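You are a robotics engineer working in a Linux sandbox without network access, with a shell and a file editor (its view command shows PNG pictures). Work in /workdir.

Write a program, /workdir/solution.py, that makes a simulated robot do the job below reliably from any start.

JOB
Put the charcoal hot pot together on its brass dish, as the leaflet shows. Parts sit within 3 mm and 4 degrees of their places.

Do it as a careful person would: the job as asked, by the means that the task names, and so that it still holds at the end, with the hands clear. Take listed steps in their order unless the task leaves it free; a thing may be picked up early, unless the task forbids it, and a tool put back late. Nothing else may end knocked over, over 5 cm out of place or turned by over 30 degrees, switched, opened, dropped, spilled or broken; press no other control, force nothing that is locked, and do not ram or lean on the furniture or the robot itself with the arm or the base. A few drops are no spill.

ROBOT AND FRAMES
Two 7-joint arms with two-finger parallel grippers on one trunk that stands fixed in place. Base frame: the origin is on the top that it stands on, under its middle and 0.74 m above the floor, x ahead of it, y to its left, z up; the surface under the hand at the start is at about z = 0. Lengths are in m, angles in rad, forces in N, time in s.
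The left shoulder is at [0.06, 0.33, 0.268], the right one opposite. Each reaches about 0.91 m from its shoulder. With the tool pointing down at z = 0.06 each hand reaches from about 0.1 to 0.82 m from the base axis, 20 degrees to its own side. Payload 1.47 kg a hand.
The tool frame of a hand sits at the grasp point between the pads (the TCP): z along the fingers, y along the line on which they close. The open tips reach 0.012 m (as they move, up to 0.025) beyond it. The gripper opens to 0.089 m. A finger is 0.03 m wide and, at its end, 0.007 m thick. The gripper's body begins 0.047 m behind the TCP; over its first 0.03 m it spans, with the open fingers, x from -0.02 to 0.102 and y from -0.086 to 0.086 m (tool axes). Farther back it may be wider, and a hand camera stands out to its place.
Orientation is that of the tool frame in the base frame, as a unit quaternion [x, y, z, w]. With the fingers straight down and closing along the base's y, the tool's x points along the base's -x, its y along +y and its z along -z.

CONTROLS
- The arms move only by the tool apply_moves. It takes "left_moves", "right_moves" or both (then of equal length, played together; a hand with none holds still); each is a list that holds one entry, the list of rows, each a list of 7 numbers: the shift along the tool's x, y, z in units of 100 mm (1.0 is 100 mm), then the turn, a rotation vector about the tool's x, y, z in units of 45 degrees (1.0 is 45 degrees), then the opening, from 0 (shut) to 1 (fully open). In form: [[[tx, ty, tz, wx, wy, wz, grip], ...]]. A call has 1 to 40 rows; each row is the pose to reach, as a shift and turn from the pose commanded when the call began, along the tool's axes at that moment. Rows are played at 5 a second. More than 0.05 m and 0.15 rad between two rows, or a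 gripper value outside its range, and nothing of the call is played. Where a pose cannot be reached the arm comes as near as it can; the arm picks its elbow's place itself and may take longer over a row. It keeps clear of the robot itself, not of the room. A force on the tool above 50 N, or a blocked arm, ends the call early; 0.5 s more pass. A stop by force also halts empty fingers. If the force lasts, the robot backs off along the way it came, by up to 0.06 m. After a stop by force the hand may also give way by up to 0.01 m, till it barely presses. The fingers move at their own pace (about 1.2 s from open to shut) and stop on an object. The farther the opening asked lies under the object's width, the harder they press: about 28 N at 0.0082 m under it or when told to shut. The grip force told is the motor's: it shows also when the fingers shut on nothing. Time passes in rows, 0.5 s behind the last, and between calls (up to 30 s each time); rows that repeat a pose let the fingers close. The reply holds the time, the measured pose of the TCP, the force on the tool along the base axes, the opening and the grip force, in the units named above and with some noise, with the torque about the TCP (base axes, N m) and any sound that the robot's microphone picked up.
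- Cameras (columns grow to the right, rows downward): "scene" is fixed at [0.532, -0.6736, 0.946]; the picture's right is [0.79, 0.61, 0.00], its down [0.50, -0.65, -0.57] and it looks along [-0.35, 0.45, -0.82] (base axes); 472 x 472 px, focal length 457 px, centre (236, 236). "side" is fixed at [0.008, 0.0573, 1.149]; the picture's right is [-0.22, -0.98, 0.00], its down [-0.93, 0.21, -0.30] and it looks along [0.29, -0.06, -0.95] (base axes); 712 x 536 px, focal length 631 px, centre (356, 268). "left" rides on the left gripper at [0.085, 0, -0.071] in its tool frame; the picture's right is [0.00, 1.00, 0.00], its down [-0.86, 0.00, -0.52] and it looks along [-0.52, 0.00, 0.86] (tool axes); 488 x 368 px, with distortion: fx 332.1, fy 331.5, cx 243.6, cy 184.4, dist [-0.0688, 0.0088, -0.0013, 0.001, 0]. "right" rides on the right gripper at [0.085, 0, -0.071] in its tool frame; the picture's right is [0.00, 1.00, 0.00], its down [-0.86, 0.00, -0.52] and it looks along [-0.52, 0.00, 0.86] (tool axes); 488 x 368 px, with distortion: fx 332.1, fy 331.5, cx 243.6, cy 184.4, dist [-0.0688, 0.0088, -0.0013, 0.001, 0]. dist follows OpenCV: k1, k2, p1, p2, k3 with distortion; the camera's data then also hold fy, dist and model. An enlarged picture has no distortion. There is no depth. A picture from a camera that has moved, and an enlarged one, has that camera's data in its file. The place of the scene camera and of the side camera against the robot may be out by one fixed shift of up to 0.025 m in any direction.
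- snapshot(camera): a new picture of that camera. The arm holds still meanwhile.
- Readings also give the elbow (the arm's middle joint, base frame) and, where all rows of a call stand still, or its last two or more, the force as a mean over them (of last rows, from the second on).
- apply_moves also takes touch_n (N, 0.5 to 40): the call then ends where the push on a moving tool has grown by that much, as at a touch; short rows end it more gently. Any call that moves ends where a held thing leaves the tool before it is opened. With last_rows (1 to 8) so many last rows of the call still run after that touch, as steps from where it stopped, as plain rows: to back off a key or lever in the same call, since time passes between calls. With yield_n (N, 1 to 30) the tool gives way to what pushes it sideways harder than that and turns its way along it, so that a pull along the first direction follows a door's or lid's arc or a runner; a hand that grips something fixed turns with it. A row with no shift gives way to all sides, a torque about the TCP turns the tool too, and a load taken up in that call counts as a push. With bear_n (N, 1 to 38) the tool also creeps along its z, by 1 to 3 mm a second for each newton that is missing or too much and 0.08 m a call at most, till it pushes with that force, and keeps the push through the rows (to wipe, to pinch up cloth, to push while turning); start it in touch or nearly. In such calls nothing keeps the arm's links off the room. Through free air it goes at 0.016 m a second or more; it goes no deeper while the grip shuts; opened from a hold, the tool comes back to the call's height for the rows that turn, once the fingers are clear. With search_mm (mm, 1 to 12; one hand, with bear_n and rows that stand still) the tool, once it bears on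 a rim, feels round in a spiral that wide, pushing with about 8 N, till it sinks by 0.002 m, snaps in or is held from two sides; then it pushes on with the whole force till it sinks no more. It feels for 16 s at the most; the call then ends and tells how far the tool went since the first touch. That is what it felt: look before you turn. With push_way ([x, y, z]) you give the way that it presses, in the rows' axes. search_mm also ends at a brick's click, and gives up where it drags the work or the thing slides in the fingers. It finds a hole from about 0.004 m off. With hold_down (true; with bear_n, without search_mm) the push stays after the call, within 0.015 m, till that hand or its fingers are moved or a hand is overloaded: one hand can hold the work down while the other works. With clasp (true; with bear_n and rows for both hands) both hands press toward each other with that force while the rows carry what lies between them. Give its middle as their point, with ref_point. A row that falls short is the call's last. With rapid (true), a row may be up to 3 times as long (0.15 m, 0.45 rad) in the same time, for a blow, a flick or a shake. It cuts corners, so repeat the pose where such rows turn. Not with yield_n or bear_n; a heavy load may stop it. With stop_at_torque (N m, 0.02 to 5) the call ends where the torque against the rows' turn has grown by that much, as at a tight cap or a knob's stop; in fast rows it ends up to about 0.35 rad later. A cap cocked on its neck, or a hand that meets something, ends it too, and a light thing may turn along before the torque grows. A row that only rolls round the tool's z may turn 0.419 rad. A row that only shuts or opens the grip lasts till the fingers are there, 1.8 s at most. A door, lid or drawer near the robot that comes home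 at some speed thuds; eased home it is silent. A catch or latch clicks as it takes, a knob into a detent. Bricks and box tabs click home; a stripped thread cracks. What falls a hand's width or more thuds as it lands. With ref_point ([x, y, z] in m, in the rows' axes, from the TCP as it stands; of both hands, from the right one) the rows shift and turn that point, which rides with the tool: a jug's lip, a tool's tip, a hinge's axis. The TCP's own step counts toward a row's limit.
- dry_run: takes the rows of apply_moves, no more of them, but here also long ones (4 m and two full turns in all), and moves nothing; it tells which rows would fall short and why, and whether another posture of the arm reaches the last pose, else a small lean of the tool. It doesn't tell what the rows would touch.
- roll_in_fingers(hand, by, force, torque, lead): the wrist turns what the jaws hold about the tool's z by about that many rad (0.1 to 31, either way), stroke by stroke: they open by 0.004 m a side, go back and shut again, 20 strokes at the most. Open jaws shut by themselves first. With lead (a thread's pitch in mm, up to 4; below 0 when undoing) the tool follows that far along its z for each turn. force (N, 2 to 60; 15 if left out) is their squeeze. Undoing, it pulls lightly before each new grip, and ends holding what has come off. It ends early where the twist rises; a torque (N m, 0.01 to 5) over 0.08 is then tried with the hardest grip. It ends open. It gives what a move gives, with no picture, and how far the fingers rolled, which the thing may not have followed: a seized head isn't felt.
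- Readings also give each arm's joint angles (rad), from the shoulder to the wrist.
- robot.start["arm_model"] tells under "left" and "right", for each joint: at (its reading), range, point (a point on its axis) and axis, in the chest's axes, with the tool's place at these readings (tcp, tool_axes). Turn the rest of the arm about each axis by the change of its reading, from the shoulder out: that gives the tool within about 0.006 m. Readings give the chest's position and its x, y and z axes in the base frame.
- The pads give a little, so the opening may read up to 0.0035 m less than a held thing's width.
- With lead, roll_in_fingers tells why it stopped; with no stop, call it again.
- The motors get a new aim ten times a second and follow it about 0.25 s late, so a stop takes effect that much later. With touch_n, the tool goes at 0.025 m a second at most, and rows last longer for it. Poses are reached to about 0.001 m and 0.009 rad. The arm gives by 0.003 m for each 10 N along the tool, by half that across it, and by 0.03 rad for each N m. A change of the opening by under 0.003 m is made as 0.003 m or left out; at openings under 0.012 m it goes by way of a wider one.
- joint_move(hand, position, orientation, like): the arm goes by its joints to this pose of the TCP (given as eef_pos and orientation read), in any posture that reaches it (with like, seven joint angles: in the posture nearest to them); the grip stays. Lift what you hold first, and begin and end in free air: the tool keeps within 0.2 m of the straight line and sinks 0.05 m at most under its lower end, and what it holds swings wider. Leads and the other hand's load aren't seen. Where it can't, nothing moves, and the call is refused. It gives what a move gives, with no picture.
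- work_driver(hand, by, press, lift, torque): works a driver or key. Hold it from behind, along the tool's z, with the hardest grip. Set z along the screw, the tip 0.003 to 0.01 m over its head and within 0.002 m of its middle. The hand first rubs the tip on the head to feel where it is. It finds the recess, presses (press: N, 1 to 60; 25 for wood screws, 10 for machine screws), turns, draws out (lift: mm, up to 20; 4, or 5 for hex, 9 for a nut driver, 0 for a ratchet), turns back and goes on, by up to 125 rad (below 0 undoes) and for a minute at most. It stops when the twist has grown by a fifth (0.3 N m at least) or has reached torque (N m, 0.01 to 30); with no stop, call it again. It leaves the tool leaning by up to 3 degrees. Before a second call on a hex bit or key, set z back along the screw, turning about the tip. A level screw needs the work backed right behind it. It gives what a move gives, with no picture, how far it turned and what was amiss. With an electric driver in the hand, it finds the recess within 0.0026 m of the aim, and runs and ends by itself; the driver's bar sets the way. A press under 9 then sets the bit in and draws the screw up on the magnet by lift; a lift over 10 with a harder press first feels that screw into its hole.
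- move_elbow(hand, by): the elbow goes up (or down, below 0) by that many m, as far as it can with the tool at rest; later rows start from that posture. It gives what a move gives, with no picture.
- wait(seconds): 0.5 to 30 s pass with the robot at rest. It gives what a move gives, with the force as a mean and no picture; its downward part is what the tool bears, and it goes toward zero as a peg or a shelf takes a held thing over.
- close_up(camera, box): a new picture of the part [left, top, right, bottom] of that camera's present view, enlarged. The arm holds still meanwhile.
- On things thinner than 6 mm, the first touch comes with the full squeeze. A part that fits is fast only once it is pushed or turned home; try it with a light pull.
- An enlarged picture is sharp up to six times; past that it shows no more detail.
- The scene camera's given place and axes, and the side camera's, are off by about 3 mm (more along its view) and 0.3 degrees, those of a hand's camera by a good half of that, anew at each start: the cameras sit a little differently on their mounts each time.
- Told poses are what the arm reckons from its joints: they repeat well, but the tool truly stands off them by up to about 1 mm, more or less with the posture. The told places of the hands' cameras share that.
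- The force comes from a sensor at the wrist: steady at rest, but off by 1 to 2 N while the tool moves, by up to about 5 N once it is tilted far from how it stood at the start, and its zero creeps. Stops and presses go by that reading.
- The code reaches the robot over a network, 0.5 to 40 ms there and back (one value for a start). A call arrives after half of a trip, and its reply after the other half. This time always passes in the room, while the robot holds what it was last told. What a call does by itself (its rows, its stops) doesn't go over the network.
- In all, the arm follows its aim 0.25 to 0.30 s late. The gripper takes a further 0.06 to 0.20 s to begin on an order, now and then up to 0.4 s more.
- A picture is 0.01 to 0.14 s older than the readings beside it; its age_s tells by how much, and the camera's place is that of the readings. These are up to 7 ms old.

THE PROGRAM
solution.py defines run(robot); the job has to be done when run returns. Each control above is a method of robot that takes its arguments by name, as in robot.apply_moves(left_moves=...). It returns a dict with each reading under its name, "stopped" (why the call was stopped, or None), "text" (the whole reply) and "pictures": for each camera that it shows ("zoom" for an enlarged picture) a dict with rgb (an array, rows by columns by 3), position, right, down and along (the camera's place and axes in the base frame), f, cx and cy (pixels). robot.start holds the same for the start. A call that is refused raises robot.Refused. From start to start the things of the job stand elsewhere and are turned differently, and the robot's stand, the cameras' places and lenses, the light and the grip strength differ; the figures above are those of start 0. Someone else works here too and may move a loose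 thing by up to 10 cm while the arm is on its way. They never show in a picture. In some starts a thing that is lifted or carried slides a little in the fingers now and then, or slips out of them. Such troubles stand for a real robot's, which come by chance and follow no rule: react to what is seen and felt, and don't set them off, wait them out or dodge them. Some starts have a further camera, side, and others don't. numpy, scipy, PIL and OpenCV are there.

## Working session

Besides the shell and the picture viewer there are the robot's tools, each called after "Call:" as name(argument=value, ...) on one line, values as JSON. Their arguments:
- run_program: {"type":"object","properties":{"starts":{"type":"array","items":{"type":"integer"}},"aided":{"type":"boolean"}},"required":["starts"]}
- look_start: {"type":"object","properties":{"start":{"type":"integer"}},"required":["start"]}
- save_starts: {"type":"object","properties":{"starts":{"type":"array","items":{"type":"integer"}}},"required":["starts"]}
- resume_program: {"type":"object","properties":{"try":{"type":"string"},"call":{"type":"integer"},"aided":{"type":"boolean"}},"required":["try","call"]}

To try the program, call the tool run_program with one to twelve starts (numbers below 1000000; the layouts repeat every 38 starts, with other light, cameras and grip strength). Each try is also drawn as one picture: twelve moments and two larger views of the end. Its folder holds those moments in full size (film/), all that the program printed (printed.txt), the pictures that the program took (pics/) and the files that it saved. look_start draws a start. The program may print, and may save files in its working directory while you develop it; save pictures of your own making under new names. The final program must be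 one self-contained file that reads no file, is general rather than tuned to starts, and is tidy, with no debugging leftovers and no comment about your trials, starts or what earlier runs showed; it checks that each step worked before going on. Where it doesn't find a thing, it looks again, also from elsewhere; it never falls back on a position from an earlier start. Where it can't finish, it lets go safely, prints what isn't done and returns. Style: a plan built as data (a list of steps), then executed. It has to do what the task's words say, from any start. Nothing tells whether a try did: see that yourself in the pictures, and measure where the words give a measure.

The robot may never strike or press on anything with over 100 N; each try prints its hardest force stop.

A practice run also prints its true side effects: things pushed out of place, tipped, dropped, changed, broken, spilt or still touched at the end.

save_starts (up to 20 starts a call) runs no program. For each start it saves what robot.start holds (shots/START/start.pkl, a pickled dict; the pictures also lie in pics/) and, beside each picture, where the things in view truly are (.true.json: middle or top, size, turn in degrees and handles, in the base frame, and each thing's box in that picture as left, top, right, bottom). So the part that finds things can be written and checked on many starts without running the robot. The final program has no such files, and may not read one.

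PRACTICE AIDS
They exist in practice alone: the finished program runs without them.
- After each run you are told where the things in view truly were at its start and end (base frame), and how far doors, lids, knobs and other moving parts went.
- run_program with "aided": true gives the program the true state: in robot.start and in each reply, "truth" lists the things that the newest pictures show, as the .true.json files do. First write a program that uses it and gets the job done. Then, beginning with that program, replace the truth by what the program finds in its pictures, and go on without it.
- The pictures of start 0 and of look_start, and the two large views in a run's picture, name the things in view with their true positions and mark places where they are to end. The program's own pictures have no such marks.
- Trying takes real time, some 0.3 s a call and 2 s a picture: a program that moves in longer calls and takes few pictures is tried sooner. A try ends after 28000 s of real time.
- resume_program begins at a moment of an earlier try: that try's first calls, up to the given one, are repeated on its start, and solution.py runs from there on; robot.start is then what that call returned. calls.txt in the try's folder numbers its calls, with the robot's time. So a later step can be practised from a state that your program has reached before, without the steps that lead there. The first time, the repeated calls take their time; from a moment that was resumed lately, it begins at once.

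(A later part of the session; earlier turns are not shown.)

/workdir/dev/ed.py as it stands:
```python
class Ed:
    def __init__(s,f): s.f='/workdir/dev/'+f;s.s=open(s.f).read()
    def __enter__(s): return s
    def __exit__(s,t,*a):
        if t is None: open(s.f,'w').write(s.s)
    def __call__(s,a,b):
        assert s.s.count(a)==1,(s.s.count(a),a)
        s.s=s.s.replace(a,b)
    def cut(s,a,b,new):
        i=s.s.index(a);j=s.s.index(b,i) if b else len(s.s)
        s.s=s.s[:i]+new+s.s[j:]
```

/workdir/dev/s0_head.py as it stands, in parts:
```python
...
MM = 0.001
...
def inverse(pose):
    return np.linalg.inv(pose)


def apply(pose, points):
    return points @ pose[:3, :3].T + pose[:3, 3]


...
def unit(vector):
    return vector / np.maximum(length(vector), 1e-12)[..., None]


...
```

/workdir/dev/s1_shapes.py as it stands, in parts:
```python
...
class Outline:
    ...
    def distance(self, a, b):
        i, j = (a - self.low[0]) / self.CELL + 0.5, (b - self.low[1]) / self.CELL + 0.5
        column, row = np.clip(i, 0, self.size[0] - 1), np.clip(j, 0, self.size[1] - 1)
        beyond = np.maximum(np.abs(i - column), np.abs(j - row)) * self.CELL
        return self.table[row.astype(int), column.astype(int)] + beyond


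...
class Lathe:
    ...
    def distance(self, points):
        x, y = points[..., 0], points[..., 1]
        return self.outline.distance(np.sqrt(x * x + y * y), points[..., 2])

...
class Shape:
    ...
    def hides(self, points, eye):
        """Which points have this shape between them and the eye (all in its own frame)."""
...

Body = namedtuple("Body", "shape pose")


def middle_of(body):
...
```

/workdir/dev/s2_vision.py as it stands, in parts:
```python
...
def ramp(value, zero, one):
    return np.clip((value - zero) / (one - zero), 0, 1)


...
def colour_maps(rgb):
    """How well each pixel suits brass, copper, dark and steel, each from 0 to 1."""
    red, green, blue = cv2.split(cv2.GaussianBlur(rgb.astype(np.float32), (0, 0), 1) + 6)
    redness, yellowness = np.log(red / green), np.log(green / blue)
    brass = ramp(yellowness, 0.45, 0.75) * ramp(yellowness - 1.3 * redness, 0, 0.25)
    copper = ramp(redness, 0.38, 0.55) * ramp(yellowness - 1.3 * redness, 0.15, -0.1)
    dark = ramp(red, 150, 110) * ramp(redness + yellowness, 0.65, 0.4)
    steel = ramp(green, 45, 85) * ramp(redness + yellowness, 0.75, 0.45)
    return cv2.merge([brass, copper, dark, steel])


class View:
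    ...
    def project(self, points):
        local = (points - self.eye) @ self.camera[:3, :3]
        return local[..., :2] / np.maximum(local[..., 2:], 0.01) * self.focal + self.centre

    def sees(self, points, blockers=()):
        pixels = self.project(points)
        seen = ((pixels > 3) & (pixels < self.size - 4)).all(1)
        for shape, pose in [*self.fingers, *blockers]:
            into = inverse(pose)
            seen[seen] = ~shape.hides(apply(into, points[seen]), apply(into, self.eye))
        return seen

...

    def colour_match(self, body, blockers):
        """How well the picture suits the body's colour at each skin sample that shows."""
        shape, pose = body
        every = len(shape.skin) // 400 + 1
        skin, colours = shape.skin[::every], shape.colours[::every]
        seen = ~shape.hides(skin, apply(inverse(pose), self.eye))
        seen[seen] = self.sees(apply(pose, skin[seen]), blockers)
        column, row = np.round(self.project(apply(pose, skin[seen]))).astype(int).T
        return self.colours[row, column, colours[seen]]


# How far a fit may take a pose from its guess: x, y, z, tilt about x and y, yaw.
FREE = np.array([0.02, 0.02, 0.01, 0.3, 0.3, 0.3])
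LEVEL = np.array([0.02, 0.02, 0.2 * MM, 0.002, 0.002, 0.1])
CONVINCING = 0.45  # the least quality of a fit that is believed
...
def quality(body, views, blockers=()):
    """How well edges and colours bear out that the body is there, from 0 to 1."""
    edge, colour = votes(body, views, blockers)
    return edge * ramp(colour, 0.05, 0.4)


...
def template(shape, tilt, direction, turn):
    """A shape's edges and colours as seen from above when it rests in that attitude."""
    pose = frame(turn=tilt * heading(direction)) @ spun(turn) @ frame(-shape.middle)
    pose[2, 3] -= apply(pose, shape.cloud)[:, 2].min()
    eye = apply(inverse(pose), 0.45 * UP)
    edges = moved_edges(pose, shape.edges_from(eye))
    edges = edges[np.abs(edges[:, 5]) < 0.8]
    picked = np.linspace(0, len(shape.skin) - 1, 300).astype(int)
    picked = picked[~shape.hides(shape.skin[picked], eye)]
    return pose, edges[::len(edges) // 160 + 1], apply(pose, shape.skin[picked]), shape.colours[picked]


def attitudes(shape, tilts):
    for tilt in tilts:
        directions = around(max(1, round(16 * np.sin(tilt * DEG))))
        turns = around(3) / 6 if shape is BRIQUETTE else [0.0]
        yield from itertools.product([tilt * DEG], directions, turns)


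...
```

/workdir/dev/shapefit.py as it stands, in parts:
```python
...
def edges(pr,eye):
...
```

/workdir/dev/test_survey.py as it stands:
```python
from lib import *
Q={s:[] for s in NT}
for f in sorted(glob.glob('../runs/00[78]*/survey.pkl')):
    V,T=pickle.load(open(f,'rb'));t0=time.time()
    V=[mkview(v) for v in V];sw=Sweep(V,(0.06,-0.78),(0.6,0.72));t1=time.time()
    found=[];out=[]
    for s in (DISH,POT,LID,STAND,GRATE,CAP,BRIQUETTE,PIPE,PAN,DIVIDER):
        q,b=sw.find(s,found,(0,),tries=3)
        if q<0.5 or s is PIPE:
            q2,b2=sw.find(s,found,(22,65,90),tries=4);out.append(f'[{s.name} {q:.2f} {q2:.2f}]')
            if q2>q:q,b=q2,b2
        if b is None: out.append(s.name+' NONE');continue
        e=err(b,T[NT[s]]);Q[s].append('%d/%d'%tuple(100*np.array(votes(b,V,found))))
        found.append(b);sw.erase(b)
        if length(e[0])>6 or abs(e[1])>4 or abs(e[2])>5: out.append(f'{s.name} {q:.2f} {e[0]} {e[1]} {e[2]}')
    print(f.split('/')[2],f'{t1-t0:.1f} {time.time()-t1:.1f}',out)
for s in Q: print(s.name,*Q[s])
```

```bash
cd /workdir/dev; python - <<'E'
from ed import Ed
with Ed('s2_vision.py') as e:
    e.cut('    brass = ramp(','    dark = ','''    brass = ramp(yellowness, 0.28, 0.5) * ramp(yellowness - redness, 0.05, 0.22)
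    copper = ramp(redness, 0.3, 0.45) * ramp(yellowness - redness, 0.25, 0.1)
''')
    e.cut('    def colour_match(self','\n\n# How far a fit','''    def colour_match(self, body, blockers):
        """How well the picture suits the body's colour at each skin sample that shows."""
        skin, colours = body.shape.skin_from(apply(inverse(body.pose), self.eye))
        points = apply(body.pose, skin)
        seen = self.sees(points, blockers)
        column, row = np.round(self.project(points[seen])).astype(int).T
        return self.colours[row, column, colours[seen]]
''')
    e.cut('    picked = np.linspace','\n\ndef attitudes','''    skin, colours = shape.skin_from(eye)
    return pose, edges[::len(edges) // 160 + 1], apply(pose, skin), colours
''')
    e("ramp(colour, 0.05, 0.4)","ramp(colour, 0.1, 0.55)")
with Ed('s1_shapes.py') as e:
    e('''

Body = namedtuple''','''
    def skin_from(self, eye):
        """Up to 120 points of the surface that face the eye, and their colours."""
        facing = self.distance(self.skin + 3 * MM * unit(eye - self.skin))
        picked = np.flatnonzero(facing >= min(1.2 * MM, np.quantile(facing, 0.9)))
        picked = picked[::len(picked) // 120 + 1]
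        picked = picked[~self.hides(self.skin[picked], eye)]
        return self.skin[picked], self.colours[picked]


Body = namedtuple''')
E
python test_survey.py
```

```text
007_start6 1.8 8.5 ['damper cap 0.55 [ 3.4 -3.9 -3.8] -14.5 0', '[chimney pipe 0.30 0.62]', '[ash pan 0.49 0.44]']
008_start1 1.8 10.5 ['fire stand 0.78 [-1.3  1.8 -1. ] 0.2 39.4', '[chimney pipe 0.80 0.48]']
008_start14 1.8 8.4 ['[chimney pipe 0.65 0.47]']
008_start18 1.6 7.7 ['ring lid 0.61 [-3.4 -0.9 -5.3] 0.6 -0.2', 'fire stand 0.75 [-1.9 -0.2 -0.2] 0.4 -41.8', '[chimney pipe 0.33 0.27]', 'chimney pipe 0.33 [ 0.   6.4 -3.3] -60.6 0']
008_start2 1.6 9.1 ['[chimney pipe 0.43 0.34]', '[ash pan 0.47 0.47]', 'ash pan 0.47 [4.4 0.  6.1] -1.1 0']
008_start20 1.5 10.6 ['[chimney pipe 0.63 0.41]', '[broth divider 0.46 0.38]', 'broth divider 0.46 [-1.2  0.8  2.5] -6.3 -4.5']
008_start23 1.7 8.8 ['charcoal briquette 0.54 [-1.1 -1.8 -1.4] -5.0 1.5', '[chimney pipe 0.67 0.46]']
008_start24 2.0 9.6 ['[chimney pipe 0.64 0.41]']
008_start3 1.8 11.8 ['iron grate 0.52 [ 1.5 -0.7 -3.5] -5.5 1.4', '[chimney pipe 0.63 0.39]']
008_start5 1.7 9.6 ['[chimney pipe 0.73 0.43]']
008_start7 2.0 10.8 ['[chimney pipe 0.62 0.41]', '[ash pan 0.42 0.50]', 'ash pan 0.50 [ 66.2 266.8  10.8] 73.0 0']
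008_start8 2.1 12.8 ['fire stand 0.58 [0.3 0.7 0. ] 0.6 12.0', '[chimney pipe 0.50 0.52]', 'chimney pipe 0.52 [-17.3 452.1  -4.8] 99.3 0', '[broth divider 0.43 0.38]', 'broth divider 0.43 [ 6.3  1.2 -1.8] -2.9 1.9']
brass dish 62/99 65/98 66/98 57/99 50/83 65/96 60/98 58/98 61/99 64/98 60/98 56/99
ash pan 48/96 71/98 63/92 65/92 47/92 65/90 58/84 63/89 57/95 74/79 47/96 55/86
fire stand 76/76 78/64 70/73 75/76 57/79 79/75 67/86 79/77 68/84 71/67 75/78 58/82
iron grate 80/99 76/98 82/99 68/98 69/99 71/97 73/99 71/99 50/98 82/98 69/98 77/99
charcoal briquette 65/97 81/99 74/99 71/95 50/97 72/98 54/99 72/97 71/99 70/99 75/99 59/99
copper pot 76/91 78/84 67/78 69/81 65/77 69/88 74/84 72/77 67/79 75/65 74/80 56/66
broth divider 72/95 71/96 74/91 57/83 60/95 41/92 74/92 68/92 66/96 78/96 69/96 43/87
ring lid 66/92 67/88 74/82 61/94 66/92 68/93 64/93 69/91 71/90 70/95 65/86 72/88
chimney pipe 61/90 80/75 65/66 32/82 43/67 63/89 66/82 63/80 63/76 73/64 62/68 52/54
damper cap 54/67 60/75 73/64 62/66 67/67 76/70 71/80 74/73 74/81 65/78 74/65 78/75
```

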